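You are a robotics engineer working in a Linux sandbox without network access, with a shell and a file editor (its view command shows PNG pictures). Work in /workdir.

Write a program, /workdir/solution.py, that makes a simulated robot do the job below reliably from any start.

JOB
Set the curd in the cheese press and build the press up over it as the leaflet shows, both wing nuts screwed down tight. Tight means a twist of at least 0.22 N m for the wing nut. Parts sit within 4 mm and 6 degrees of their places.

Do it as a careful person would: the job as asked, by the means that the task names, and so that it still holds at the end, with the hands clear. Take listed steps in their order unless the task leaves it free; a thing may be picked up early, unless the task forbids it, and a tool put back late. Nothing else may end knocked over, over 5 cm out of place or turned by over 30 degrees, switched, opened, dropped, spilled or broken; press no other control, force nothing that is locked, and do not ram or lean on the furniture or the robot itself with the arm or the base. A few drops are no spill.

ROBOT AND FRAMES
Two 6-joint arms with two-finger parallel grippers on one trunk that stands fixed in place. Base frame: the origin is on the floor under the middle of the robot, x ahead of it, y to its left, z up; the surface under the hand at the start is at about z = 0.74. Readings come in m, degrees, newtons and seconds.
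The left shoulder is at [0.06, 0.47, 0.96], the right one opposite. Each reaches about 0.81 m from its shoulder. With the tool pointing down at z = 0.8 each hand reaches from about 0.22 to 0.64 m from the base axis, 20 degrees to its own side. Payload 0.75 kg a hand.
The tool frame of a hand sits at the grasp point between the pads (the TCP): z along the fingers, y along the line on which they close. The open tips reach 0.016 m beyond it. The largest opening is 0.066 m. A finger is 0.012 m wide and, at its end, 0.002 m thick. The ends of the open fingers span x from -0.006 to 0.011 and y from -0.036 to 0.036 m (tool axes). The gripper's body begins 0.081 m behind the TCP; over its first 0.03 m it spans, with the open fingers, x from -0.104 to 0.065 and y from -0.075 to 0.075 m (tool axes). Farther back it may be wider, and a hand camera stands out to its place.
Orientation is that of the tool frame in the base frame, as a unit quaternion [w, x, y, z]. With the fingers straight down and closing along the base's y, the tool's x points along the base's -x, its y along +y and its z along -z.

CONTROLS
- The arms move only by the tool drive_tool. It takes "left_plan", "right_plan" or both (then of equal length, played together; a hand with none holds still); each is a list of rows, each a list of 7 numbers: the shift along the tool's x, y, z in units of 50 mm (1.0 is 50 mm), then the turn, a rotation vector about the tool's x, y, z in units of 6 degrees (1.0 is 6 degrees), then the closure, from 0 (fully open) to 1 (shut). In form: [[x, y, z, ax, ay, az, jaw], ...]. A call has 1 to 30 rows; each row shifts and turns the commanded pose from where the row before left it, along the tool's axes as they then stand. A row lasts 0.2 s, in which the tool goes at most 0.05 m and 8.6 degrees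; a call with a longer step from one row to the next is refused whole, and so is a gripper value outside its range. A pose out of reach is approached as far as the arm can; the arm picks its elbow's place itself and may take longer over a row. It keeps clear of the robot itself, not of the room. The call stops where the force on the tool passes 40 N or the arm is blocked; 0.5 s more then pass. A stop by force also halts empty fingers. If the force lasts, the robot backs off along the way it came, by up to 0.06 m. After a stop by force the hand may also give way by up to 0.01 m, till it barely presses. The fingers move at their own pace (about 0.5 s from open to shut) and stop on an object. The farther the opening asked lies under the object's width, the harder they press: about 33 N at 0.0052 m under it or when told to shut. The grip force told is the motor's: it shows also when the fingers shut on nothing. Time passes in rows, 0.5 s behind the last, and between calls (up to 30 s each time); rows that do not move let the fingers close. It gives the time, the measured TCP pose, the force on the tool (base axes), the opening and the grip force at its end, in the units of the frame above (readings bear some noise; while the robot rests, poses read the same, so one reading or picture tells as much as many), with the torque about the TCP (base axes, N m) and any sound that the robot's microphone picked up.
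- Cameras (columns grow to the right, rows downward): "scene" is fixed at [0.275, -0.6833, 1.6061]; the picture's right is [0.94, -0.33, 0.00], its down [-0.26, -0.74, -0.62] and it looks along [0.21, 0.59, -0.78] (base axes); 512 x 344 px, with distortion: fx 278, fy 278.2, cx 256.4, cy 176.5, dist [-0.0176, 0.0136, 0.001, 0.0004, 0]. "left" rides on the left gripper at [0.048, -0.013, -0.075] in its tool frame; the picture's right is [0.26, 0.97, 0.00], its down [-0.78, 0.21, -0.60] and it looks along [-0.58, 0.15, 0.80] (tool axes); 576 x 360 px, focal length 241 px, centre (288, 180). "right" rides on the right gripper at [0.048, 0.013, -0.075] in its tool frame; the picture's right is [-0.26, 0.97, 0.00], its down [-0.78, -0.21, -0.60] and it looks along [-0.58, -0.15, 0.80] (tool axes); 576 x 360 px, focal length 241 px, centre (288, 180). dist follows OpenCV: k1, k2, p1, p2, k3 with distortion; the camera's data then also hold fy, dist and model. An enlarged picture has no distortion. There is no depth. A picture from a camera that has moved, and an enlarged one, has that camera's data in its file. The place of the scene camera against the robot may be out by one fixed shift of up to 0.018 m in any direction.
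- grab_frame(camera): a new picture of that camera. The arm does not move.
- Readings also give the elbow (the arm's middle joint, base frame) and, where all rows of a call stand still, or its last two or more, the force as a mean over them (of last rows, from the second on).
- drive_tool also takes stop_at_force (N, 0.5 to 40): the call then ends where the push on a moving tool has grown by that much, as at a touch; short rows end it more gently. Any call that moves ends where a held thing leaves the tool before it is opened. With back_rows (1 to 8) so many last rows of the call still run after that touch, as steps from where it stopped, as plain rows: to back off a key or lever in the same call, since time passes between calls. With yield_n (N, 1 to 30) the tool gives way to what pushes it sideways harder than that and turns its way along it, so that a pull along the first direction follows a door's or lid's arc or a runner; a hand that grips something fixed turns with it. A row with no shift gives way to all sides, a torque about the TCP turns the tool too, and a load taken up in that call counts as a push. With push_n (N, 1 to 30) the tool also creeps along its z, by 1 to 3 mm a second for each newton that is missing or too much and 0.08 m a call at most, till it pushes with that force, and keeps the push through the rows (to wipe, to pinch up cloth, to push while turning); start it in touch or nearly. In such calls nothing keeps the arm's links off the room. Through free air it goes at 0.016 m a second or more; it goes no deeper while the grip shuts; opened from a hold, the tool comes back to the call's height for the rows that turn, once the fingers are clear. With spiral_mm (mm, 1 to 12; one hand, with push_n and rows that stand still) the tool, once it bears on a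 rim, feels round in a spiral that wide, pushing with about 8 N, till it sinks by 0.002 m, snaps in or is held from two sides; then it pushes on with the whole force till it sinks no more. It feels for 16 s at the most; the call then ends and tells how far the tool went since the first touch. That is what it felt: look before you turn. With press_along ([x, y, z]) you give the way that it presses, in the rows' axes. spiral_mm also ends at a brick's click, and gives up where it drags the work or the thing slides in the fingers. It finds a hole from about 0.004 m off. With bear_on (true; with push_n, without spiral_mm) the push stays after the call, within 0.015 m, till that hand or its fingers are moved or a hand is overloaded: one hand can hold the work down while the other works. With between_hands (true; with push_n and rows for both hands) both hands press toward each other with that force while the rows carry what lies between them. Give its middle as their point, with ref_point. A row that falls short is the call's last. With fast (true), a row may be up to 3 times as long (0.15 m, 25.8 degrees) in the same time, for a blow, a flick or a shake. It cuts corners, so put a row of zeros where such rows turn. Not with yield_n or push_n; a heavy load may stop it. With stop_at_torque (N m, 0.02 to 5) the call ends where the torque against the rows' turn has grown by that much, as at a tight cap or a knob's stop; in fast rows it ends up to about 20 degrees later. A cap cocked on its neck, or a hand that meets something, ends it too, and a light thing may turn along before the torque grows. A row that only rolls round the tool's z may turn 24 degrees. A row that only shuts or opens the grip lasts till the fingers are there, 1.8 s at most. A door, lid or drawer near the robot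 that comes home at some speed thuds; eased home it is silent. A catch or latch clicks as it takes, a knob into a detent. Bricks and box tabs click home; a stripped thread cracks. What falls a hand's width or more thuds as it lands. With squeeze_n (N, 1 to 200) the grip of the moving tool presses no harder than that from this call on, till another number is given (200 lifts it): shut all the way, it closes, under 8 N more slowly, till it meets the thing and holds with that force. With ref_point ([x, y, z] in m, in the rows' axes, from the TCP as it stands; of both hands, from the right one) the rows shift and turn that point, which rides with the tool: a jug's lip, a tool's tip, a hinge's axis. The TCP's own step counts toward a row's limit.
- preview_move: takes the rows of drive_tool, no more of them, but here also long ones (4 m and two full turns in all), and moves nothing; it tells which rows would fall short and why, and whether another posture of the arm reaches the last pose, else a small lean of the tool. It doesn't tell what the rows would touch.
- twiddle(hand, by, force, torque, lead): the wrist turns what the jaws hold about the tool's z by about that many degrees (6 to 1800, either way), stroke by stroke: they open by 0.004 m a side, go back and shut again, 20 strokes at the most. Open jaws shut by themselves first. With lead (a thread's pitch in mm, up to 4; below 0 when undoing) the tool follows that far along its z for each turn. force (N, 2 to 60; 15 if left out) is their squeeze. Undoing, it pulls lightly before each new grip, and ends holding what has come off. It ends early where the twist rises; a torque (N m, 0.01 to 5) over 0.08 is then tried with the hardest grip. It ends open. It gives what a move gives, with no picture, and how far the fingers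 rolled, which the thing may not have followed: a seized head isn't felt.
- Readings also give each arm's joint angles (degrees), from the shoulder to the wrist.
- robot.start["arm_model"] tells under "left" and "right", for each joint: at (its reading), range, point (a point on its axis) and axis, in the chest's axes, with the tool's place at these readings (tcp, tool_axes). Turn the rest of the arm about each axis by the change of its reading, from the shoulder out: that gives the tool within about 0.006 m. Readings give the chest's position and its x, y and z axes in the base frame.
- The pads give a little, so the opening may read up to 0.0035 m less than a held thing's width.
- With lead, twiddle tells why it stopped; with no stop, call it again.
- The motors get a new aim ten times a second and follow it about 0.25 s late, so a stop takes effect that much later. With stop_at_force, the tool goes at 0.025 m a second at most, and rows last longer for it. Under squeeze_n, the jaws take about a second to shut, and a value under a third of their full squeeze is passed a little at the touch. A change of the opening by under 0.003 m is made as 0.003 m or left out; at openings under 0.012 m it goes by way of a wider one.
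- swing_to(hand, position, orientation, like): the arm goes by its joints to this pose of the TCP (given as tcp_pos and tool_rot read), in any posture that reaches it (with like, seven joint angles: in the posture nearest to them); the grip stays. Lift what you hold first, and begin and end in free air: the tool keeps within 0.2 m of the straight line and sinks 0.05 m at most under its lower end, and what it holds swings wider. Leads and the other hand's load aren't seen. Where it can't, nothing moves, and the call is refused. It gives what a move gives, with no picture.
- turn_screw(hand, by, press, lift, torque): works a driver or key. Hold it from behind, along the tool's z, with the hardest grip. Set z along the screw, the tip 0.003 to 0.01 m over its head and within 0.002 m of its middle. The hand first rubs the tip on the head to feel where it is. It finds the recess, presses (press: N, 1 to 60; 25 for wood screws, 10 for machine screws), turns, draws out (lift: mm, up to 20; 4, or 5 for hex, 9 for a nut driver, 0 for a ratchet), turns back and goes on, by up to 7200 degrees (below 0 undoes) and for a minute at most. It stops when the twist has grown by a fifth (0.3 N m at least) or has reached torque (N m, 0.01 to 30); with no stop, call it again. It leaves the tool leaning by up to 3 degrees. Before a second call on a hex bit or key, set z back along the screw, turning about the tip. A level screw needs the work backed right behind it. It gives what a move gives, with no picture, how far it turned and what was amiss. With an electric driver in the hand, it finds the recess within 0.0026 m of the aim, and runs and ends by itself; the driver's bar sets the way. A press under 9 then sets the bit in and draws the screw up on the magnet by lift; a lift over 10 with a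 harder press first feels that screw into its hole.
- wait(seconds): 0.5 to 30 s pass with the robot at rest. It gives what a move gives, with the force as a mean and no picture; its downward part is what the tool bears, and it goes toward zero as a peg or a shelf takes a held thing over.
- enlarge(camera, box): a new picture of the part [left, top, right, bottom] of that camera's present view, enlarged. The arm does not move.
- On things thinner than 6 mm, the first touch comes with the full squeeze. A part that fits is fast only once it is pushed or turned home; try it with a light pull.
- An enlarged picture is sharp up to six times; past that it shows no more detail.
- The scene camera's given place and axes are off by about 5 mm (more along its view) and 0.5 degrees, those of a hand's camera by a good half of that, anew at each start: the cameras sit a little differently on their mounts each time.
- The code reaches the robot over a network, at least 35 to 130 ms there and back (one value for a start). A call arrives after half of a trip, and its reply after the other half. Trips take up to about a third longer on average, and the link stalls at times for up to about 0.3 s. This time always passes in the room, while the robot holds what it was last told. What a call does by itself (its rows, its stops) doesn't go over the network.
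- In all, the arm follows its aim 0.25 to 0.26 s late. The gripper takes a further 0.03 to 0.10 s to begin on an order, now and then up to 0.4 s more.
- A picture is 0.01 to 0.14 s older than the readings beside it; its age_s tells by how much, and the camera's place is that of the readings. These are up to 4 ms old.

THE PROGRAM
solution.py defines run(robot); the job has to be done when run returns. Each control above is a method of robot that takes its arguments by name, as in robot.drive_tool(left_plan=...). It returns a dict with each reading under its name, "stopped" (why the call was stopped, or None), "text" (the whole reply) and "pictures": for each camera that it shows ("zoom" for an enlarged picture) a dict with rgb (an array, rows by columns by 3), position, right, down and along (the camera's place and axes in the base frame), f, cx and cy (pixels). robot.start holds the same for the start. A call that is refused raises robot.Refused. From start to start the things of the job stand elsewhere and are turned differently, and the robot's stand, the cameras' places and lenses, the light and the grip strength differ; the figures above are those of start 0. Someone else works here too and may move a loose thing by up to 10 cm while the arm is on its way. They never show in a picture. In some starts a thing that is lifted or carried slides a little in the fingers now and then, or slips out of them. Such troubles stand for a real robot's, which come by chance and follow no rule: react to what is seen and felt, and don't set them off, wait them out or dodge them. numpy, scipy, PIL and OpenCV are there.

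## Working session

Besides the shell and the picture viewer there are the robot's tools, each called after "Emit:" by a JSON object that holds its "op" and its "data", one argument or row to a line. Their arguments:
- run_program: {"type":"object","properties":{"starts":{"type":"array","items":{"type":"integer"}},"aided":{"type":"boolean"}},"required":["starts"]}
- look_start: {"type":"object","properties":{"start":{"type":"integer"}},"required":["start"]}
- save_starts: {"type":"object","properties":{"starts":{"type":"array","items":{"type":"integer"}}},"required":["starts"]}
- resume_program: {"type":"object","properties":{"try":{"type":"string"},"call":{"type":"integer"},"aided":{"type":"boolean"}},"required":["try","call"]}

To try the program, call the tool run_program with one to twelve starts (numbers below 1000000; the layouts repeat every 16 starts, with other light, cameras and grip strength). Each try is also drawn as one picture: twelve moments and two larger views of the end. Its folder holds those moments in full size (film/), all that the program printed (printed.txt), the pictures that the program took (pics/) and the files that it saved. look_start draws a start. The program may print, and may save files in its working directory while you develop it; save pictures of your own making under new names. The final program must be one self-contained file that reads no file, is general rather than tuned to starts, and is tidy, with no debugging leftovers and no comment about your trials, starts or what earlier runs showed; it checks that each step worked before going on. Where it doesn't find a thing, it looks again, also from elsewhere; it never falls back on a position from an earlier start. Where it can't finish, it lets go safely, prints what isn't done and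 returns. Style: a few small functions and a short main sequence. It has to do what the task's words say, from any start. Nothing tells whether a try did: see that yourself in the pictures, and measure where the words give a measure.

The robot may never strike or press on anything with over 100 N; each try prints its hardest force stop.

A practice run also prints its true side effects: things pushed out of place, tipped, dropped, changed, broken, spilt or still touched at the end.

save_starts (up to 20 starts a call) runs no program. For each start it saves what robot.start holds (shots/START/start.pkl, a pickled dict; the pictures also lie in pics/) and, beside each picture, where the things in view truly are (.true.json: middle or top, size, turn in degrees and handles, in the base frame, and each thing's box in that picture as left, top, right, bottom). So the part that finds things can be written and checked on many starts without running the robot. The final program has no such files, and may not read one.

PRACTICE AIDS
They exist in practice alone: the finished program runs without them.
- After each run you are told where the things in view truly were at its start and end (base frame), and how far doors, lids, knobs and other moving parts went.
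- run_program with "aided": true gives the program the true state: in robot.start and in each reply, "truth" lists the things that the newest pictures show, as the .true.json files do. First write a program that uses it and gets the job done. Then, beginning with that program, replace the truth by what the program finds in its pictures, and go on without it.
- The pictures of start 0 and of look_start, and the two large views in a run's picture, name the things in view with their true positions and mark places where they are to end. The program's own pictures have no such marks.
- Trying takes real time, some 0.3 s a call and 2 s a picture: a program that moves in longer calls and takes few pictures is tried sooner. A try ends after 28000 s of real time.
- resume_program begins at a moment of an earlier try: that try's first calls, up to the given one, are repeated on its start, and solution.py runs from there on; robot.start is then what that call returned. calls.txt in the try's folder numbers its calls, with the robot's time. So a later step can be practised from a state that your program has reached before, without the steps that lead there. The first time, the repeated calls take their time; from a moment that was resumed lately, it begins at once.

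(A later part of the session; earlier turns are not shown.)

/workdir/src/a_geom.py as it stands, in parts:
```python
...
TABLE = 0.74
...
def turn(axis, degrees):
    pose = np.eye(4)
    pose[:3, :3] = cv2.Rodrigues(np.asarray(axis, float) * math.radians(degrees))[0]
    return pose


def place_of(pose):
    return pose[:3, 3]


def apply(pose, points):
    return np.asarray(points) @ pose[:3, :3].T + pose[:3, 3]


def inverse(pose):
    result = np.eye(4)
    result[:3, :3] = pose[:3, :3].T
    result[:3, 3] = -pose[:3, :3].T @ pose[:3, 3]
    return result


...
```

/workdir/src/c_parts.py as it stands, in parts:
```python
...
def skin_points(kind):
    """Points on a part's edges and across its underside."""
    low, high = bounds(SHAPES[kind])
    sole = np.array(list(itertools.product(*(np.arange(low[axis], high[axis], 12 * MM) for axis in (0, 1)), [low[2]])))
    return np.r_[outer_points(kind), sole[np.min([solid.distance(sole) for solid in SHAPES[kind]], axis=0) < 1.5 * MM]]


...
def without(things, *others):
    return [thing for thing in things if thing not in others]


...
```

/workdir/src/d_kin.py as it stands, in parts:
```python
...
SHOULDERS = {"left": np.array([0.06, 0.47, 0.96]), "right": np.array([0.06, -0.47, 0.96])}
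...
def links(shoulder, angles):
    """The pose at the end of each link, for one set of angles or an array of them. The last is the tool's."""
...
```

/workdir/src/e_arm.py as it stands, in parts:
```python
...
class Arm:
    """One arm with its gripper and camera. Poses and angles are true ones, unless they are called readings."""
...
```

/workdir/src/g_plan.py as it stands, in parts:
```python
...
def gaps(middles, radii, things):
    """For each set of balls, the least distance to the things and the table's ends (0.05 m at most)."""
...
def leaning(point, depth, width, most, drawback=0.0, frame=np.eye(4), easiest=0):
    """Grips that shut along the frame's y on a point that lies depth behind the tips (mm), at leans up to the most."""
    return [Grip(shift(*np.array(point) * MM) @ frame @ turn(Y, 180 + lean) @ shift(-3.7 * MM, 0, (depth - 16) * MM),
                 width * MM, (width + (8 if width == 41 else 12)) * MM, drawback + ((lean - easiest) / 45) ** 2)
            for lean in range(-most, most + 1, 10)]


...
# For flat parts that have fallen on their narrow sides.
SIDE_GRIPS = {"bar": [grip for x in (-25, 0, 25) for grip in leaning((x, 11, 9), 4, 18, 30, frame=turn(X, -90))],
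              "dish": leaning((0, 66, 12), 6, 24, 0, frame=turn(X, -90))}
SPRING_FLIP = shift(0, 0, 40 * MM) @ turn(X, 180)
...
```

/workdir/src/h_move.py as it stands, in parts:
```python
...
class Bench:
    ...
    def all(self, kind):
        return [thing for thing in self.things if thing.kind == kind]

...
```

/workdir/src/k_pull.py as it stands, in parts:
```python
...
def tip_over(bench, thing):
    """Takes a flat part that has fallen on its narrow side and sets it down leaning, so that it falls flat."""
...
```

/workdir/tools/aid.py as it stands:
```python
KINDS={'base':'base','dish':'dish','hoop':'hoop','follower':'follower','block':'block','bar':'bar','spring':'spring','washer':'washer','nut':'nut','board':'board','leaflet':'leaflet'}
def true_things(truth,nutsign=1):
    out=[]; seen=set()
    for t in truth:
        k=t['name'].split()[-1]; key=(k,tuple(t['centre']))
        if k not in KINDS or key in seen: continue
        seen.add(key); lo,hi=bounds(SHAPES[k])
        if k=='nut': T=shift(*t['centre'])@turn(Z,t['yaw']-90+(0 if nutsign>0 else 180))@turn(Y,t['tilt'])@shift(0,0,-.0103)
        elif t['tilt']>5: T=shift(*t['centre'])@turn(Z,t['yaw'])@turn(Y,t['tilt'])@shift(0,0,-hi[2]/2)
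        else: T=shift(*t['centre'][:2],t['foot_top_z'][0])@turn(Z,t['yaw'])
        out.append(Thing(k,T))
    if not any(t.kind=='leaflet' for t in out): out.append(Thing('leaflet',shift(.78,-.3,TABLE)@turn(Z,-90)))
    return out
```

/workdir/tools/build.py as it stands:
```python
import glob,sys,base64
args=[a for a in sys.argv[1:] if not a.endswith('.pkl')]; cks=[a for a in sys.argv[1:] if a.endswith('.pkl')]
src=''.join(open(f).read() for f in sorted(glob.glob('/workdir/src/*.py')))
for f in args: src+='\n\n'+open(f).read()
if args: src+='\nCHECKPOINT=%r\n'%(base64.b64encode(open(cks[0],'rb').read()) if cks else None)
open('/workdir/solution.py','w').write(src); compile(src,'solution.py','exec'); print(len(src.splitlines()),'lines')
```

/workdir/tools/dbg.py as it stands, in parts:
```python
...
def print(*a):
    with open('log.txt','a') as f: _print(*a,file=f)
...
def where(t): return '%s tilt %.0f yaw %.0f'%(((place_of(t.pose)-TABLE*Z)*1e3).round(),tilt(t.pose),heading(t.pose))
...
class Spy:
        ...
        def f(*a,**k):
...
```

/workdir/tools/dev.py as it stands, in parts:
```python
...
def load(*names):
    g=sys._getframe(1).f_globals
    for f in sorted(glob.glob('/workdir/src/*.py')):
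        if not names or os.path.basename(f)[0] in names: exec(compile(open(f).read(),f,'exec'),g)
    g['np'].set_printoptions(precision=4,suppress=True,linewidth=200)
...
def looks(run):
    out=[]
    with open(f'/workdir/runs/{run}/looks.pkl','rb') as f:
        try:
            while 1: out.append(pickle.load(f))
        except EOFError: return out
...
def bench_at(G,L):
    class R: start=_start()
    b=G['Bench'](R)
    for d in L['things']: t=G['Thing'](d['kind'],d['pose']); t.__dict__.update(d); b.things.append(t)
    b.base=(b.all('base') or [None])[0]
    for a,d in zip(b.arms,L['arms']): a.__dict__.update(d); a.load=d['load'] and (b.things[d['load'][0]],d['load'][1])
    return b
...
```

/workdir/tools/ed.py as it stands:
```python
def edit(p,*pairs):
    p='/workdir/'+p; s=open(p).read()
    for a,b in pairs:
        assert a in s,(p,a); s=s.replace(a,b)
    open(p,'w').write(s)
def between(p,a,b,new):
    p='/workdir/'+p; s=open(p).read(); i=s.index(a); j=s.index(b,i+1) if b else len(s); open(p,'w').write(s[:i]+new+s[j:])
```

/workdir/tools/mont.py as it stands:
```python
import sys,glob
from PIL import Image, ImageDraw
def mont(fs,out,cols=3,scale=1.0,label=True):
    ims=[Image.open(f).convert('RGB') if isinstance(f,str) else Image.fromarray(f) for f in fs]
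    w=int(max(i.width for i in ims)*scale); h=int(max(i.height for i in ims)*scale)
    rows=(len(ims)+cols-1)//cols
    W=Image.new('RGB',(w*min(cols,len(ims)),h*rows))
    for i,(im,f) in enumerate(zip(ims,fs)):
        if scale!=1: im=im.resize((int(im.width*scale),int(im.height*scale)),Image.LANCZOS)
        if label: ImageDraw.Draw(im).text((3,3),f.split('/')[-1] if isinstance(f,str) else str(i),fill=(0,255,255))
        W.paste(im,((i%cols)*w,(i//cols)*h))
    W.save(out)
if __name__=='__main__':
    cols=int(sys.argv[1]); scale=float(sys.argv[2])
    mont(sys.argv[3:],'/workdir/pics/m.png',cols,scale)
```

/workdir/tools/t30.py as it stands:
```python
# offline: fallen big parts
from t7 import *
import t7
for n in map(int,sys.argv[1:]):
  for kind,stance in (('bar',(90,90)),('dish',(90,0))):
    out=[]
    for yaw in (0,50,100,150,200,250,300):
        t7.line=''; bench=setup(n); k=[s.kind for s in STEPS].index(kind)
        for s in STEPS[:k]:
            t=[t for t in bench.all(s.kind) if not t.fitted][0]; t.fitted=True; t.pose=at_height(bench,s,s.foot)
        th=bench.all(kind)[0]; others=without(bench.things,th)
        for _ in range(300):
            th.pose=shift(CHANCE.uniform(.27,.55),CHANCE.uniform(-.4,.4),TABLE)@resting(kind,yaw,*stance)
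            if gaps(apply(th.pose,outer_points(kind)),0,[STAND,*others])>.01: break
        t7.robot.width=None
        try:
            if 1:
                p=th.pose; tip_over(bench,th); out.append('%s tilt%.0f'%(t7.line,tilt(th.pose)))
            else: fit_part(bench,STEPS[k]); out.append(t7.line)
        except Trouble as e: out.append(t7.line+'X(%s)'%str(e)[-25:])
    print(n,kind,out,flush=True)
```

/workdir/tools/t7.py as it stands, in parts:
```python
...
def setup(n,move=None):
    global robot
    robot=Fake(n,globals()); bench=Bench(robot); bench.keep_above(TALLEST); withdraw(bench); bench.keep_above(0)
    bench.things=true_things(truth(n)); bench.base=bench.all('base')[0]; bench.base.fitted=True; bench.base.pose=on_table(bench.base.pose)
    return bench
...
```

```bash
cd /workdir; ls runs/045_start47/film runs/045_start47/o00*; grep '^  o[0-9]' runs/045_start47/log.txt | cut -c1-160 | sed -n 1,24p; sed -n 690,708p runs/045_start47/calls.txt
```

```text
runs/045_start47/o0001_bar.jpg
runs/045_start47/o0002_base.jpg
runs/045_start47/o0003_base.jpg
runs/045_start47/o0004_board.jpg
runs/045_start47/o0005_board.jpg
runs/045_start47/o0006_bar.jpg
runs/045_start47/o0007_bar.jpg
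runs/045_start47/o0008_bar.jpg
runs/045_start47/o0009_bar.jpg
runs/045_start47/o0010_base.jpg
runs/045_start47/o0011_base.jpg
runs/045_start47/o0012_board.jpg
runs/045_start47/o0013_board.jpg
runs/045_start47/o0014_bar.jpg
runs/045_start47/o0015_bar.jpg
runs/045_start47/o0016_bar.jpg
runs/045_start47/o0017_bar.jpg
runs/045_start47/o0018_bar.jpg
runs/045_start47/o0019_base.jpg
runs/045_start47/o0020_base.jpg
runs/045_start47/o0021_bar.jpg
runs/045_start47/o0022_bar.jpg
runs/045_start47/o0023_bar.jpg
runs/045_start47/o0024_bar.jpg
runs/045_start47/o0025_bar.jpg
runs/045_start47/o0026_bar.jpg
runs/045_start47/o0027_bar.jpg
runs/045_start47/o0028_bar.jpg
runs/045_start47/o0029_bar.jpg
runs/045_start47/o0030_bar.jpg
runs/045_start47/o0031_base.jpg
runs/045_start47/o0032_base.jpg
runs/045_start47/o0033_bar.jpg
runs/045_start47/o0034_bar.jpg

runs/045_start47/film:
00_0s.png
01_41s.png
02_82s.png
03_168s.png
04_254s.png
05_370s.png
06_537s.png
07_743s.png
08_962s.png
09_1186s.png
10_1393s.png
11_1466s.png
  o1 bar match 0.13 step [ 1.18 -1.13 -0.05 -0.01  0.01 -2.3 ] call 648
  o3 base match 0.68 step [-0.34 -0.71  0.71 -0.08  0.09  0.04] call 655
  o0 picked base ['0.62(473,-4,1)', '0.44(472,-12,1)', '0.40(485,-4,-0)', '0.25(464,-194,-0)', '0.21(450,-262,0)']
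  o5 board match 0.79 step [-0.28  0.16  0.72  0.22  0.17  0.01] call 659
  o0 picked board ['0.80(516,-296,1)', '0.37(509,-252,0)', '0.35(512,-270,1)', '0.35(520,-326,0)', '0.30(511,-262,0)']
  o0 picked bar ['0.84(406,-313,17)', '0.42(401,-317,-1)', '0.29(474,-288,8)', '0.27(534,-280,7)', '0.26(543,-299,-0)']
  o7 bar match 0.83 step [-0.04  0.64  0.33  0.25  0.37 -0.  ] call 669
  o0 picked bar ['0.83(406,-312,17)', '0.57(417,-256,17)', '0.45(404,-312,1)', '0.33(411,-269,1)', '0.32(415,-307,9)']
  o8 bar match 0.80 step [-0.15 -0.72  0.05 -0.05 -0.11 -0.32] call 672
  o9 bar match 0.77 step [-0.22  0.35  0.12 -0.09 -0.34  0.23] call 674
  o11 base match 0.69 step [ 0.38 -0.2   1.27 -0.   -0.17  0.09] call 687
  o0 picked base ['0.66(473,-4,1)', '0.48(477,-4,1)', '0.40(473,-12,2)', '0.19(478,-263,-2)', '0.05(478,254,0)']
  o13 board match 0.77 step [ 0.31 -0.07  0.2   0.24 -0.08 -0.07] call 691
  o0 picked board ['0.77(516,-296,0)', '0.35(521,-325,-0)', '0.34(512,-269,0)', '0.21(498,-257,-2)', '0.19(485,-255,2)']
  o0 picked bar ['0.91(411,-287,1)', '0.65(413,-268,0)', '0.60(409,-305,0)', '0.59(409,-305,-0)', '0.59(414,-261,0)']
  o15 bar match 0.85 step [-0.79  0.48 -0.79  0.06  1.34 -0.13] call 701
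  o0 picked bar ['0.85(410,-287,-0)', '0.61(406,-287,-4)', '0.54(411,-277,-0)', '0.46(445,-297,17)', '0.37(432,-301,14)']
  o16 bar match 0.78 step [-0.08 -0.5   0.44 -0.24  0.05  0.04] call 704
  o17 bar match 0.73 step [-0.07  0.74  0.42 -0.28  0.05  0.06] call 707
  o18 bar match 0.67 step [-0.08  0.01  0.23  0.12 -0.06  0.05] call 714
  o20 base match 0.56 step [-0.5  -0.52 -0.12  0.    0.   -0.06] call 718
  o21 bar match 0.69 step [-0.01 -0.02 -0.01 -0.02 -0.02  0.  ] call 720
  o22 bar match 0.66 step [ 0.02 -0.01  0.01  0.01  0.   -0.01] call 724
  o23 bar match 0.65 step [-0.    0.   -0.   -0.03 -0.01 -0.02] call 726
690 1311.6 s drive_tool
691 1311.7 s enlarge
692 1317.0 s drive_tool
693 1317.1 s enlarge
694 1323.0 s drive_tool
695 1327.5 s drive_tool
696 1327.5 s enlarge
697 1329.4 s drive_tool
698 1329.5 s enlarge
699 1330.5 s drive_tool
700 1332.1 s drive_tool
701 1333.2 s drive_tool
702 1334.8 s drive_tool
703 1336.4 s drive_tool
704 1344.2 s drive_tool
705 1346.8 s drive_tool
706 1353.5 s drive_tool
707 1355.0 s drive_tool
708 1356.4 s drive_tool
```

View /workdir/runs/045_start47/film.png

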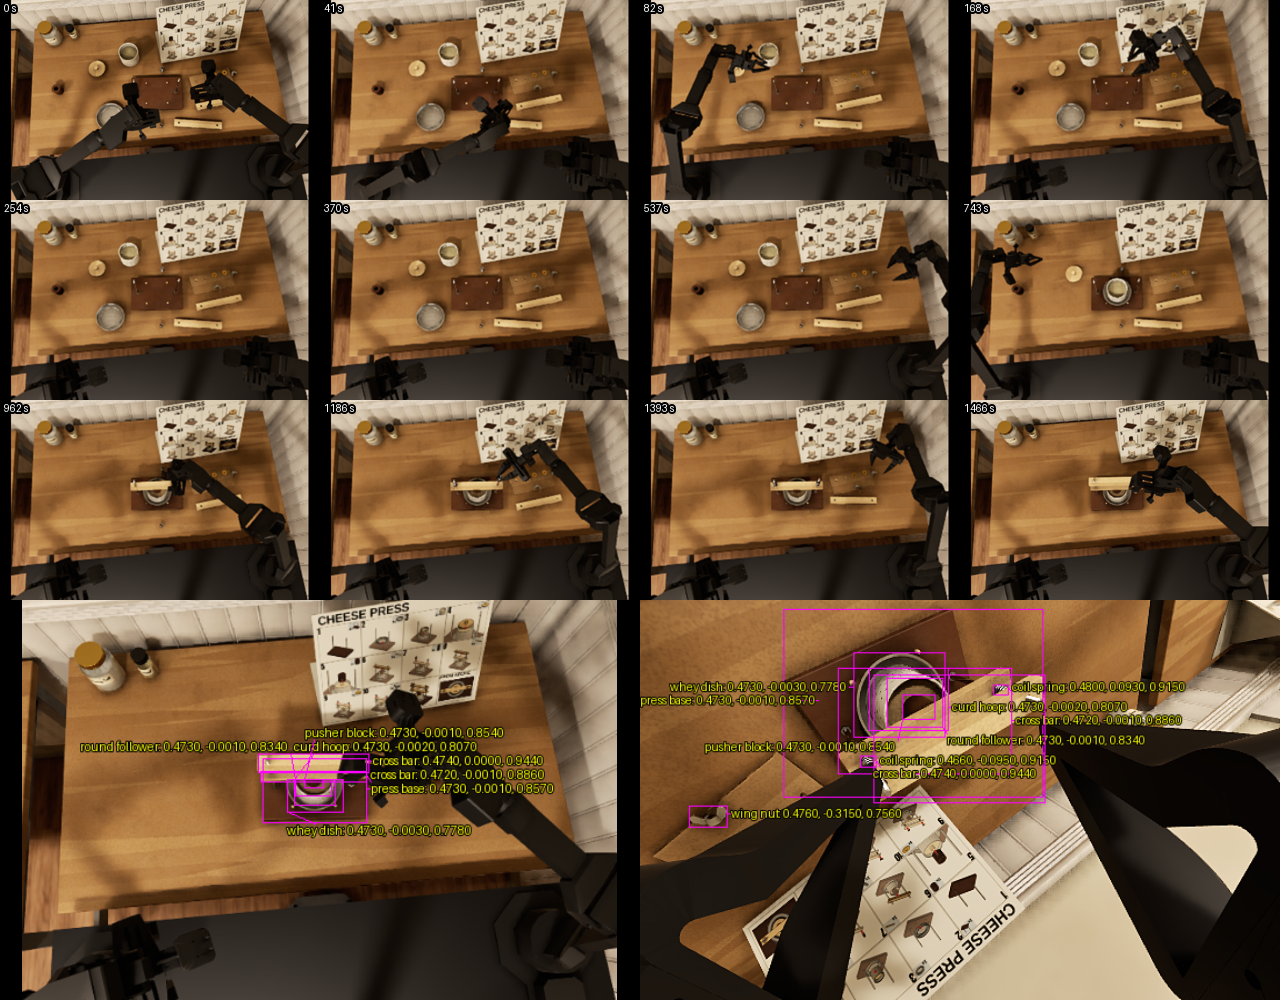

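```bash
cd /workdir; cat > tools/t32.py <<'E'
from t7 import *
import t7
L=[L for L in looks('045_start47') if L['call']==674][0]
t7.line=''; setup(15); b=bench_at(vars(t7),L); b.robot=t7.robot
for a in b.arms:
    a.robot=t7.robot; T=links(SHOULDERS[a.side],a.readings)[-1]; t7.robot.T[a.side]=T; a.aim=a.readings
    t7.robot.r[a.side+'_tcp_pos']=T[:3,3]; t7.robot.r[a.side+'_tool_rot']=np.roll(Rotation.from_matrix(T[:3,:3]).as_quat(),1)
bar=[t for t in b.all('bar') if not t.fitted][0]
send=Arm.send
def spy(arm,orders,**k):
    if arm.load and len(orders)>8:
        for q,_ in orders[::3]:
            T=links(arm.shoulder,q+arm.flaws[:6])[-1]; P=T@arm.load[1]; pts=apply(P,skin_points('bar'))
            print(q.round(),place_of(T).round(3),'low %.0f gap %.0f'%(1e3*(pts[:,2].min()-TABLE),1e3*gaps(pts,0,without(b.things,bar))),'long axis z %.2f'%P[2,0],'held',(place_of(inverse(arm.load[1]))*1e3).round())
    return send(arm,orders,**k)
Arm.send=spy
tip_over(b,bar)
E
cd tools; OMP_NUM_THREADS=1 python3 t32.py; cd ..; python3 tools/mont.py 2 1.0 runs/045_start47/o0008_bar.jpg runs/045_start47/o0009_bar.jpg
```

```text
[ 22.  23. 106.  -0.  50. 118.] [ 0.39  -0.339  0.855] low 73 gap 50 long axis z 0.02 held [29. 22.  9.]
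[ 26.  21. 108.  -7.  48. 104.] [ 0.385 -0.337  0.857] low 63 gap 50 long axis z 0.10 held [29. 22.  9.]
[ 29.  19. 111. -13.  46.  89.] [ 0.381 -0.333  0.86 ] low 54 gap 50 long axis z 0.19 held [29. 22.  9.]
[ 32.  17. 113. -19.  43.  74.] [ 0.377 -0.327  0.865] low 47 gap 50 long axis z 0.28 held [29. 22.  9.]
[ 35.  16. 115. -25.  41.  60.] [ 0.373 -0.319  0.87 ] low 44 gap 50 long axis z 0.33 held [29. 22.  9.]
[ 39.  14. 118. -32.  39.  45.] [ 0.369 -0.31   0.875] low 50 gap 50 long axis z 0.33 held [29. 22.  9.]
[ 42.  12. 120. -38.  37.  30.] [ 0.364 -0.298  0.881] low 63 gap 50 long axis z 0.27 held [29. 22.  9.]
[ 45.  10. 122. -44.  35.  16.] [ 0.357 -0.285  0.887] low 86 gap 50 long axis z 0.16 held [29. 22.  9.]
[ 49.   9. 125. -51.  33.   1.] [ 0.347 -0.271  0.892] low 115 gap 50 long axis z -0.00 held [29. 22.  9.]
[ 49.  19. 127. -71.  28.  25.] [ 0.352 -0.271  0.841] low 63 gap 50 long axis z -0.01 held [29. 22.  9.]
```

View /workdir/pics/m.png

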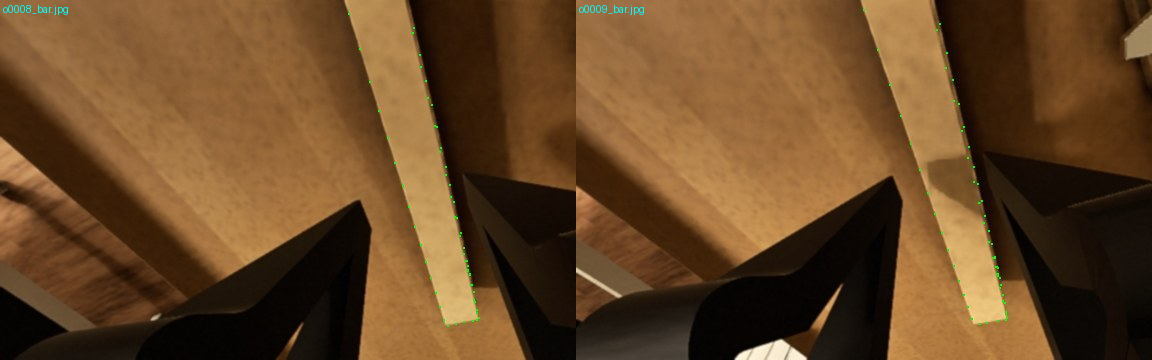

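```bash
cd /workdir; python3 - <<'E'
import sys; sys.path.insert(0,'tools')
from ed import edit
edit('src/g_plan.py',
('''SIDE_GRIPS = {"bar": [grip for x in (-25, 0, 25) for grip in leaning((x, 11, 9), 4, 18, 30, frame=turn(X, -90))],
              "dish": leaning((0, 66, 12), 6, 24, 0, frame=turn(X, -90))}''',
'''SIDE_GRIPS = {"bar": leaning((0, 8, 9), 6, 18, 40, frame=turn(X, -90)), "dish": leaning((0, 66, 12), 6, 24, 0, frame=turn(X, -90))}'''))
E
cat >> tools/dbg.py <<'E'
@wrap
def _tip_over(f,bench,thing):
    print('TIP',where(thing),'call',CALLS[0]); f(bench,thing); print('TIPPED',where(thing),'call',CALLS[0])
E
cd tools; OMP_NUM_THREADS=1 timeout 500 python3 t30.py 8; cd ..; python3 tools/build.py tools/dbg.py
```

```text
8 bar ['L90(e125)  tilt55', 'L90(e99)  tilt55', 'L90(e94)  tilt55', 'L90(e101)  tilt55', 'R90(e118)  tilt55', 'L90(e74)  tilt55', 'L90(e87)  tilt55']
8 dish ['L90(e126)  tilt55', ' tilt90', 'L90(e69)  tilt55', 'L90(e74)  tilt55', 'L90(e69)  tilt55', 'L90(e69)  tilt55', 'R90(e115)  tilt55']
2160 lines
```

Emit:
{"op": "run_program", "data": {
  "starts": [64,72,66,68,79,74],
  "aided": true
}}

```text
start 64: the program ran to its end; ended at 2332 s after 1045 calls; force stops 0; side effects: none; picture: runs/046_start64/film.png
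truly, at the start (base frame, m): press base middle [0.425, -0.034, 0.857], turned -95.0 degrees; whey dish middle [0.323, 0.253, 0.752], turned 163.0 degrees; curd hoop middle [0.631, 0.119, 0.777], turned -166.0 degrees; round follower middle [0.601, 0.397, 0.756], turned 79.0 degrees; pusher block middle [0.238, 0.01, 0.762], turned -37.0 degrees; cross bar middle [0.226, -0.338, 0.749], turned -80.0 degrees; coil spring middle [0.553, -0.181, 0.76], turned -81.0 degrees; coil spring middle [0.598, -0.303, 0.76], turned -8.0 degrees; cross bar middle [0.348, -0.36, 0.749], turned -85.0 degrees; brass washer middle [0.505, -0.347, 0.757], turned -73.0 degrees; brass washer middle [0.521, -0.4, 0.757], turned -73.0 degrees; wing nut middle [0.587, -0.033, 0.748], turned 37.0 degrees; wing nut middle [0.251, -0.112, 0.748], turned 26.0 degrees; press parts board middle [0.475, -0.335, 0.751], turned -73.0 degrees; leaflet middle [0.741, -0.32, 0.873], turned -89.0 degrees
truly, at the end (base frame, m): press base middle [0.425, -0.034, 0.857], turned -95.0 degrees; whey dish middle [0.425, -0.035, 0.778], turned 97.0 degrees; curd hoop middle [0.425, -0.035, 0.807], turned -171.0 degrees; round follower middle [0.426, -0.034, 0.834], turned 32.0 degrees; pusher block middle [0.425, -0.034, 0.854], turned -172.0 degrees; cross bar middle [0.425, -0.035, 0.944], turned -95.0 degrees; coil spring middle [0.433, 0.06, 0.915], turned -130.0 degrees; cross bar middle [0.424, -0.034, 0.886], turned 85.0 degrees; brass washer middle [0.432, 0.06, 0.954], turned -123.0 degrees; brass washer middle [0.418, -0.129, 0.954], turned -46.0 degrees; wing nut middle [0.482, 0.031, 0.777], turned 116.0 degrees; wing nut middle [0.433, 0.061, 0.973], turned 102.0 degrees

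start 72: the program ran to its end; ended at 2219 s after 1084 calls; force stops 3, the hardest at 40 N; side effects: none; picture: runs/046_start72/film.png
truly, at the start (base frame, m): press base middle [0.435, 0.047, 0.857], turned -91.0 degrees; whey dish middle [0.397, 0.295, 0.752], turned -85.0 degrees; curd hoop middle [0.664, 0.076, 0.777], turned 11.0 degrees; round follower middle [0.663, 0.306, 0.756], turned -111.0 degrees; pusher block middle [0.377, 0.435, 0.762], turned 148.0 degrees; cross bar middle [0.265, -0.201, 0.749], turned -95.0 degrees; coil spring middle [0.3, 0.123, 0.76], turned -129.0 degrees; coil spring middle [0.605, -0.173, 0.76], turned -10.0 degrees; cross bar middle [0.404, -0.251, 0.749], turned -96.0 degrees; brass washer middle [0.535, -0.282, 0.757], turned -86.0 degrees; brass washer middle [0.539, -0.337, 0.757], turned -86.0 degrees; wing nut middle [0.613, -0.101, 0.748], turned 23.0 degrees; wing nut middle [0.482, -0.274, 0.756], turned -90.0 degrees; press parts board middle [0.509, -0.264, 0.751], turned -86.0 degrees
truly, at the end (base frame, m): press base middle [0.434, 0.046, 0.857], turned -92.0 degrees; whey dish middle [0.436, 0.046, 0.777], turned -134.0 degrees; curd hoop middle [0.437, 0.046, 0.807], turned 101.0 degrees; round follower middle [0.436, 0.046, 0.833], turned -160.0 degrees; pusher block middle [0.435, 0.046, 0.854], turned 143.0 degrees; cross bar middle [0.434, 0.046, 0.943], turned 88.0 degrees; coil spring middle [0.438, 0.142, 0.915], turned -114.0 degrees; cross bar middle [0.435, 0.047, 0.885], turned -92.0 degrees; brass washer middle [0.438, 0.141, 0.954], turned -118.0 degrees; brass washer middle [0.432, -0.048, 0.953], turned -43.0 degrees; wing nut middle [0.431, -0.049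, 0.965], turned -15.0 degrees; wing nut middle [0.437, 0.141, 0.966], turned 119.0 degrees

start 66: the program ran to its end; ended at 2588 s after 1280 calls; force stops 0; side effects: none; picture: runs/046_start66/film.png
truly, at the start (base frame, m): press base middle [0.456, -0.005, 0.857], turned 98.0 degrees; whey dish middle [0.314, 0.252, 0.752], turned -79.0 degrees; curd hoop middle [0.497, 0.244, 0.777], turned -53.0 degrees; round follower middle [0.486, 0.405, 0.756], turned 93.0 degrees; pusher block middle [0.367, 0.461, 0.762], turned 46.0 degrees; cross bar middle [0.306, -0.266, 0.749], turned -92.0 degrees; coil spring middle [0.224, -0.128, 0.76], turned 169.0 degrees; coil spring middle [0.572, -0.232, 0.76], turned 12.0 degrees; cross bar middle [0.257, 0.017, 0.749], turned -84.0 degrees; brass washer middle [0.451, -0.342, 0.757], turned -85.0 degrees; brass washer middle [0.456, -0.397, 0.757], turned -85.0 degrees; wing nut middle [0.546, -0.317, 0.748], turned 51.0 degrees; wing nut middle [0.366, -0.396, 0.747], turned -118.0 degrees; press parts board middle [0.424, -0.324, 0.751], turned -85.0 degrees; leaflet middle [0.723, -0.205, 0.873], turned -91.0 degrees
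truly, at the end (base frame, m): press base middle [0.458, -0.006, 0.857], turned 99.0 degrees; whey dish middle [0.458, -0.007, 0.777], turned -142.0 degrees; curd hoop middle [0.458, -0.007, 0.807], turned -91.0 degrees; round follower middle [0.458, -0.007, 0.833], turned 84.0 degrees; pusher block middle [0.458, -0.007, 0.854], turned 128.0 degrees; cross bar middle [0.457, -0.006, 0.943], turned 99.0 degrees; coil spring middle [0.443, 0.088, 0.914], turned 90.0 degrees; coil spring middle [0.472, -0.1, 0.915], turned 12.0 degrees; cross bar middle [0.458, -0.006, 0.885], turned 99.0 degrees; brass washer middle [0.443, 0.087, 0.953], turned 59.0 degrees; brass washer middle [0.471, -0.1, 0.954], turned -36.0 degrees; wing nut middle [0.443, 0.088, 0.965], turned -124.0 degrees; wing nut middle [0.472, -0.1, 0.966], turned -51.0 degrees

start 68: the program ran to its end; ended at 3751 s after 1689 calls; force stops 1, the hardest at 40 N; side effects: none; picture: runs/046_start68/film.png
truly, at the start (base frame, m): press base middle [0.37, 0.042, 0.857], turned -92.0 degrees; whey dish middle [0.387, 0.283, 0.752], turned -108.0 degrees; curd hoop middle [0.699, 0.183, 0.777], turned 28.0 degrees; round follower middle [0.649, 0.397, 0.756], turned 118.0 degrees; pusher block middle [0.352, 0.422, 0.762], turned -2.0 degrees; cross bar middle [0.277, -0.291, 0.749], turned 85.0 degrees; coil spring middle [0.448, -0.34, 0.76], turned -82.0 degrees; coil spring middle [0.628, 0.024, 0.76], turned -82.0 degrees; cross bar middle [0.372, -0.235, 0.749], turned -75.0 degrees; brass washer middle [0.584, -0.245, 0.757], turned -87.0 degrees; brass washer middle [0.587, -0.3, 0.757], turned -87.0 degrees; wing nut middle [0.449, -0.393, 0.748], turned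 155.0 degrees; wing nut middle [0.5, -0.03, 0.748], turned -172.0 degrees; press parts board middle [0.558, -0.226, 0.751], turned -87.0 degrees
truly, at the end (base frame, m): press base middle [0.37, 0.042, 0.857], turned -92.0 degrees; whey dish middle [0.372, 0.041, 0.778], turned -140.0 degrees; curd hoop middle [0.371, 0.041, 0.807], turned 7.0 degrees; round follower middle [0.371, 0.042, 0.834], turned 57.0 degrees; pusher block middle [0.371, 0.042, 0.854], turned -33.0 degrees; cross bar middle [0.369, 0.042, 0.944], turned -92.0 degrees; coil spring middle [0.367, -0.053, 0.915], turned 51.0 degrees; coil spring middle [0.373, 0.137, 0.915], turned 19.0 degrees; cross bar middle [0.37, 0.042, 0.886], turned 88.0 degrees; brass washer middle [0.371, -0.302, 0.741], turned -171.0 degrees; brass washer middle [0.592, -0.275, 0.749], turned -121.0 degrees; wing nut middle [0.449, -0.393, 0.748], turned 155.0 degrees; wing nut middle [0.5, -0.03, 0.748], turned -172.0 degrees

start 79: the program ran to its end; ended at 1705 s after 815 calls; force stops 3, the hardest at 40 N; side effects: none; picture: runs/046_start79/film.png
truly, at the start (base frame, m): press base middle [0.473, -0.001, 0.857], turned -94.0 degrees; whey dish middle [0.372, 0.24, 0.752], turned -81.0 degrees; curd hoop middle [0.688, 0.126, 0.777], turned -81.0 degrees; round follower middle [0.638, 0.302, 0.756], turned 177.0 degrees; pusher block middle [0.536, 0.501, 0.762], turned 128.0 degrees; cross bar middle [0.298, -0.19, 0.749], turned 81.0 degrees; coil spring middle [0.305, -0.008, 0.76], turned -39.0 degrees; cross bar middle [0.399, -0.312, 0.749], turned -83.0 degrees; brass washer middle [0.545, -0.308, 0.757], turned -81.0 degrees; brass washer middle [0.554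, -0.363, 0.757], turned -81.0 degrees; wing nut middle [0.476, -0.315, 0.756], turned -105.0 degrees; press parts board middle [0.517, -0.292, 0.751], turned -81.0 degrees; leaflet middle [0.757, -0.24, 0.873], turned -84.0 degrees
truly, at the end (base frame, m): press base middle [0.474, -0.002, 0.857], turned -94.0 degrees; whey dish middle [0.474, -0.004, 0.778], turned -143.0 degrees; curd hoop middle [0.305, -0.011, 0.795], turned 178.0 degrees; round follower middle [0.638, 0.302, 0.756], turned 177.0 degrees; pusher block middle [0.536, 0.501, 0.762], turned 128.0 degrees; cross bar middle [0.298, -0.194, 0.749], turned 80.0 degrees; coil spring middle [0.327, -0.069, 0.76], turned -40.0 degrees; coil spring middle [0.6, -0.041, 0.76], turned -48.0 degrees; cross bar middle [0.399, -0.312, 0.749], turned -83.0 degrees; brass washer middle [0.545, -0.308, 0.757], turned -81.0 degrees; brass washer middle [0.554, -0.363, 0.757], turned -81.0 degrees; wing nut middle [0.549, -0.414, 0.748], turned -59.0 degrees; wing nut middle [0.476, -0.315, 0.756], turned -105.0 degrees

start 74: the program ran to its end; ended at 2393 s after 1194 calls; force stops 2, the hardest at 40 N; side effects: none; picture: runs/046_start74/film.png
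truly, at the start (base frame, m): press base middle [0.364, 0.0, 0.857], turned -111.0 degrees; whey dish middle [0.294, 0.246, 0.752], turned -91.0 degrees; curd hoop middle [0.658, 0.076, 0.777], turned 41.0 degrees; round follower middle [0.376, 0.48, 0.756], turned 54.0 degrees; pusher block middle [0.564, 0.206, 0.762], turned 143.0 degrees; cross bar middle [0.273, -0.303, 0.749], turned -75.0 degrees; coil spring middle [0.542, -0.168, 0.76], turned 58.0 degrees; coil spring middle [0.573, -0.281, 0.76], turned -150.0 degrees; cross bar middle [0.363, -0.297, 0.749], turned -90.0 degrees; brass washer middle [0.479, -0.304, 0.757], turned -87.0 degrees; brass washer middle [0.482, -0.359, 0.757], turned -87.0 degrees; wing nut middle [0.55, -0.234, 0.748], turned -18.0 degrees; wing nut middle [0.547, -0.056, 0.748], turned 129.0 degrees; press parts board middle [0.453, -0.285, 0.751], turned -87.0 degrees
truly, at the end (base frame, m): press base middle [0.364, 0.0, 0.857], turned -111.0 degrees; whey dish middle [0.365, -0.001, 0.777], turned -157.0 degrees; curd hoop middle [0.365, -0.002, 0.807], turned -136.0 degrees; round follower middle [0.365, -0.002, 0.833], turned -6.0 degrees; pusher block middle [0.364, -0.001, 0.854], turned 113.0 degrees; cross bar middle [0.364, 0.0, 0.943], turned 69.0 degrees; coil spring middle [0.398, 0.088, 0.914], turned -121.0 degrees; coil spring middle [0.33, -0.089, 0.915], turned -104.0 degrees; cross bar middle [0.364, 0.0, 0.885], turned 69.0 degrees; brass washer middle [0.398, 0.089, 0.953], turned 57.0 degrees; brass washer middle [0.329, -0.088, 0.954], turned -149.0 degrees; wing nut middle [0.398, 0.089, 0.965], turned -63.0 degrees; wing nut middle [0.33, -0.089, 0.966], turned -129.0 degrees
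```

```bash
cd /workdir; cat tools/sum.sh; tools/sum.sh 046 2>&1 | cut -c1-200 | head -120
```

```text
#!/bin/bash
# one-line story of each try of a run
for r in /workdir/runs/$1_start*; do echo "== $(basename $r)"; grep -E "^PLAN|^PULL|^DRAG|TROUBLE|  sink|^END|CAP|STOPPED|SHORT|Not done|SOUND|Error" $r/log.txt | awk '/^PLAN/{if(p)print p, "sinks", n; p=$0; n=0; next} /sink/{n++; next} {if(p)print p, "sinks", n; p=""; print}' | sed -e 's/  */ /g' -e 's/PLAN \([a-z]*\) .* \(l\|r\)\(eft\|ight\) lean \([-0-9]*\).* \(final\|via\).* sinks/\1 \2\4 \5/' -e 's/ final//' -e 's/TROUBLE \(.*\) call \([0-9]*\).*/!\1 @\2/' -e 's/STOPPED call \([0-9]*\).*hand): \(.\{18\}\).*/STOP@\1 \2/' -e 's/PULL.*/PULL/' -e 's/^DRAG.*/DRAG/' -e 's/SOUND call \([0-9]*\).*/SOUND@\1/' | tr '\n' ';' | cut -c1-2200; echo; done
== 046_start64
dish l0 2;hoop l30 1;follower l20 5;block r10 3;bar r20 10;spring r40 9;spring r0 12;DRAG;!the bar lies where no hand can take it to its place @525;bar r20 11;washer r40 6;washer r0 2;nut r74 via 0;nu

== 046_start66
dish l0 2;hoop l20 1;follower l20 5;block l20 3;bar r40 0; STOP@341 the held thing lef;!the bar slipped out of the fingers @341;bar l10 via 0;bar l30 11;spring r50 10;spring r20 11;bar r40 62;washer r

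== 046_start68
dish l0 2;hoop l30 0; STOP@252 the force on the t;!the left arm was stopped on its way @252;hoop l20 3;follower l10 4;block l0 3;bar r20 9;spring l50 11;!the spring went down beside its rod @493;sprin

== 046_start72
dish l0 1;hoop l40 0; STOP@216 the force on the t;!the left arm was stopped on its way @216; STOP@217 the force on the t; STOP@218 the force on the t;!the left arm was stopped on its way @218;hoop l10

== 046_start74
dish l0 7;hoop l40 0; STOP@233 the force on the t;!the left arm was stopped on its way @233; STOP@234 the held thing lef;!the hoop slipped out of the fingers @234;hoop l40 0; STOP@264 the force on the

== 046_start79
dish l0 8;hoop l40 0; STOP@237 the force on the t;!the left arm was stopped on its way @237; STOP@238 the force on the t; STOP@239 the force on the t;!the left arm was stopped on its way @239;!a hoop 
```

```bash
cd /workdir; tools/sum.sh 046 2>&1 | fold -w 220
```

```text
== 046_start64
dish l0 2;hoop l30 1;follower l20 5;block r10 3;bar r20 10;spring r40 9;spring r0 12;DRAG;!the bar lies where no hand can take it to its place @525;bar r20 11;washer r40 6;washer r0 2;nut r74 via 0;nut r50 0;!the nut was
 missed by the fingers @717;nut r90 via 0;nut r80 0;!the nut was missed by the fingers @766;nut r90 via 0;nut r70 0; STOP@818 the held thing lef; SOUND@818;!the nut slipped out of the fingers @818;nut r70 0;!the nut was 
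missed by the fingers @854;nut r70 3;!the nut lies where no hand can take it to its place @911;!the nut lies where no hand can take it to its place @929;!the nut lies where no hand can take it to its place @949;!the nut 
lies where no hand can take it to its place @969;!the nut lies where no hand can take it to its place @986;!the nut lies where no hand can take it to its place @1005;!the nut lies where no hand can take it to its place @
1022;!the nut lies where no hand can take it to its place @1042;Not done from fitting a nut on: the nut lies where no hand can take it to its place.;END [1045] t 2127;

== 046_start66
dish l0 2;hoop l20 1;follower l20 5;block l20 3;bar r40 0; STOP@341 the held thing lef;!the bar slipped out of the fingers @341;bar l10 via 0;bar l30 11;spring r50 10;spring r20 11;bar r40 62;washer r40 3;washer r10 2;nu
t r70 2;nut r90 via 0;nut r40 0; STOP@864 the held thing lef;!the nut slipped out of the fingers @864;nut r80 0; STOP@896 the held thing lef;!the nut slipped out of the fingers @896;nut r20 1; STOP@1183 the held thing le
f; STOP@1195 the held thing lef; STOP@1201 the torque grew by; STOP@1206 the held thing lef; STOP@1228 the torque grew by; STOP@1233 the held thing lef; STOP@1250 the torque grew by; STOP@1253 the held thing lef; STOP@12
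69 the torque grew by;END [1280] t 2558;

== 046_start68
dish l0 2;hoop l30 0; STOP@252 the force on the t;!the left arm was stopped on its way @252;hoop l20 3;follower l10 4;block l0 3;bar r20 9;spring l50 11;!the spring went down beside its rod @493;spring l50 14;spring r10 
12;bar r20 0;!the bar is not where it was @638;bar r20 11;washer r40 13;!the right arm cannot go straight there @784;washer r40 0;!the washer was missed by the fingers @819;washer r40 0;!the washer is not where it was @9
40;washer r50 0;!the washer was missed by the fingers @1066;!a washer is not to be found @1219;washer r10 via 0;!the washer is not where it was @1352;washer r10 via 0;!the washer is not where it was @1508;washer r10 via 
0;!the washer was missed by the fingers @1686;Not done from fitting a washer on: the washer was missed by the fingers.;END [1689] t 3203;

== 046_start72
dish l0 1;hoop l40 0; STOP@216 the force on the t;!the left arm was stopped on its way @216; STOP@217 the force on the t; STOP@218 the force on the t;!the left arm was stopped on its way @218;hoop l10 2;follower l20 5;bl
ock l10 3;bar r40 10;spring l0 12;spring r20 8;bar r30 9;washer r50 1;washer r10 2;nut r90 via 0;nut r60 0;!the nut is not where it was @674;nut r80 2;nut r70 2; STOP@1002 the torque grew by; STOP@1006 the held thing lef
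; STOP@1030 the held thing lef; STOP@1036 the torque grew by; STOP@1039 the held thing lef; STOP@1056 the torque grew by; STOP@1058 the held thing lef; STOP@1074 the torque grew by; STOP@1078 the held thing lef;END [1084
] t 2137;

== 046_start74
dish l0 7;hoop l40 0; STOP@233 the force on the t;!the left arm was stopped on its way @233; STOP@234 the held thing lef;!the hoop slipped out of the fingers @234;hoop l40 0; STOP@264 the force on the t;!the left arm was
 stopped on its way @264;hoop l0 1;follower l0 5;block l10 2;bar r20 12;spring r40 0; STOP@475 the held thing lef;!the spring slipped out of the fingers @475;spring r50 10;spring r0 15;bar r20 5;washer r40 2;washer r0 4;
 SOUND@728;!the washer is not to be seen on the press @735;washer r20 3;nut r110 via 0;nut r50 4;nut r70 1; STOP@1141 the torque grew by; STOP@1161 the held thing lef; STOP@1168 the torque grew by; STOP@1187 the torque g
rew by; STOP@1189 the held thing lef;END [1194] t 2315;

== 046_start79
dish l0 8;hoop l40 0; STOP@237 the force on the t;!the left arm was stopped on its way @237; STOP@238 the force on the t; STOP@239 the force on the t;!the left arm was stopped on its way @239;!a hoop is not to be found @
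368;!a hoop is not to be found @455;hoop r10 0;!the hoop is not where it was @509;!a hoop is not to be found @614;hoop r20 0;!the hoop is not where it was @703;!a hoop is not to be found @812;Not done from fitting a hoop
 on: a hoop is not to be found.;END [815] t 1401;
```

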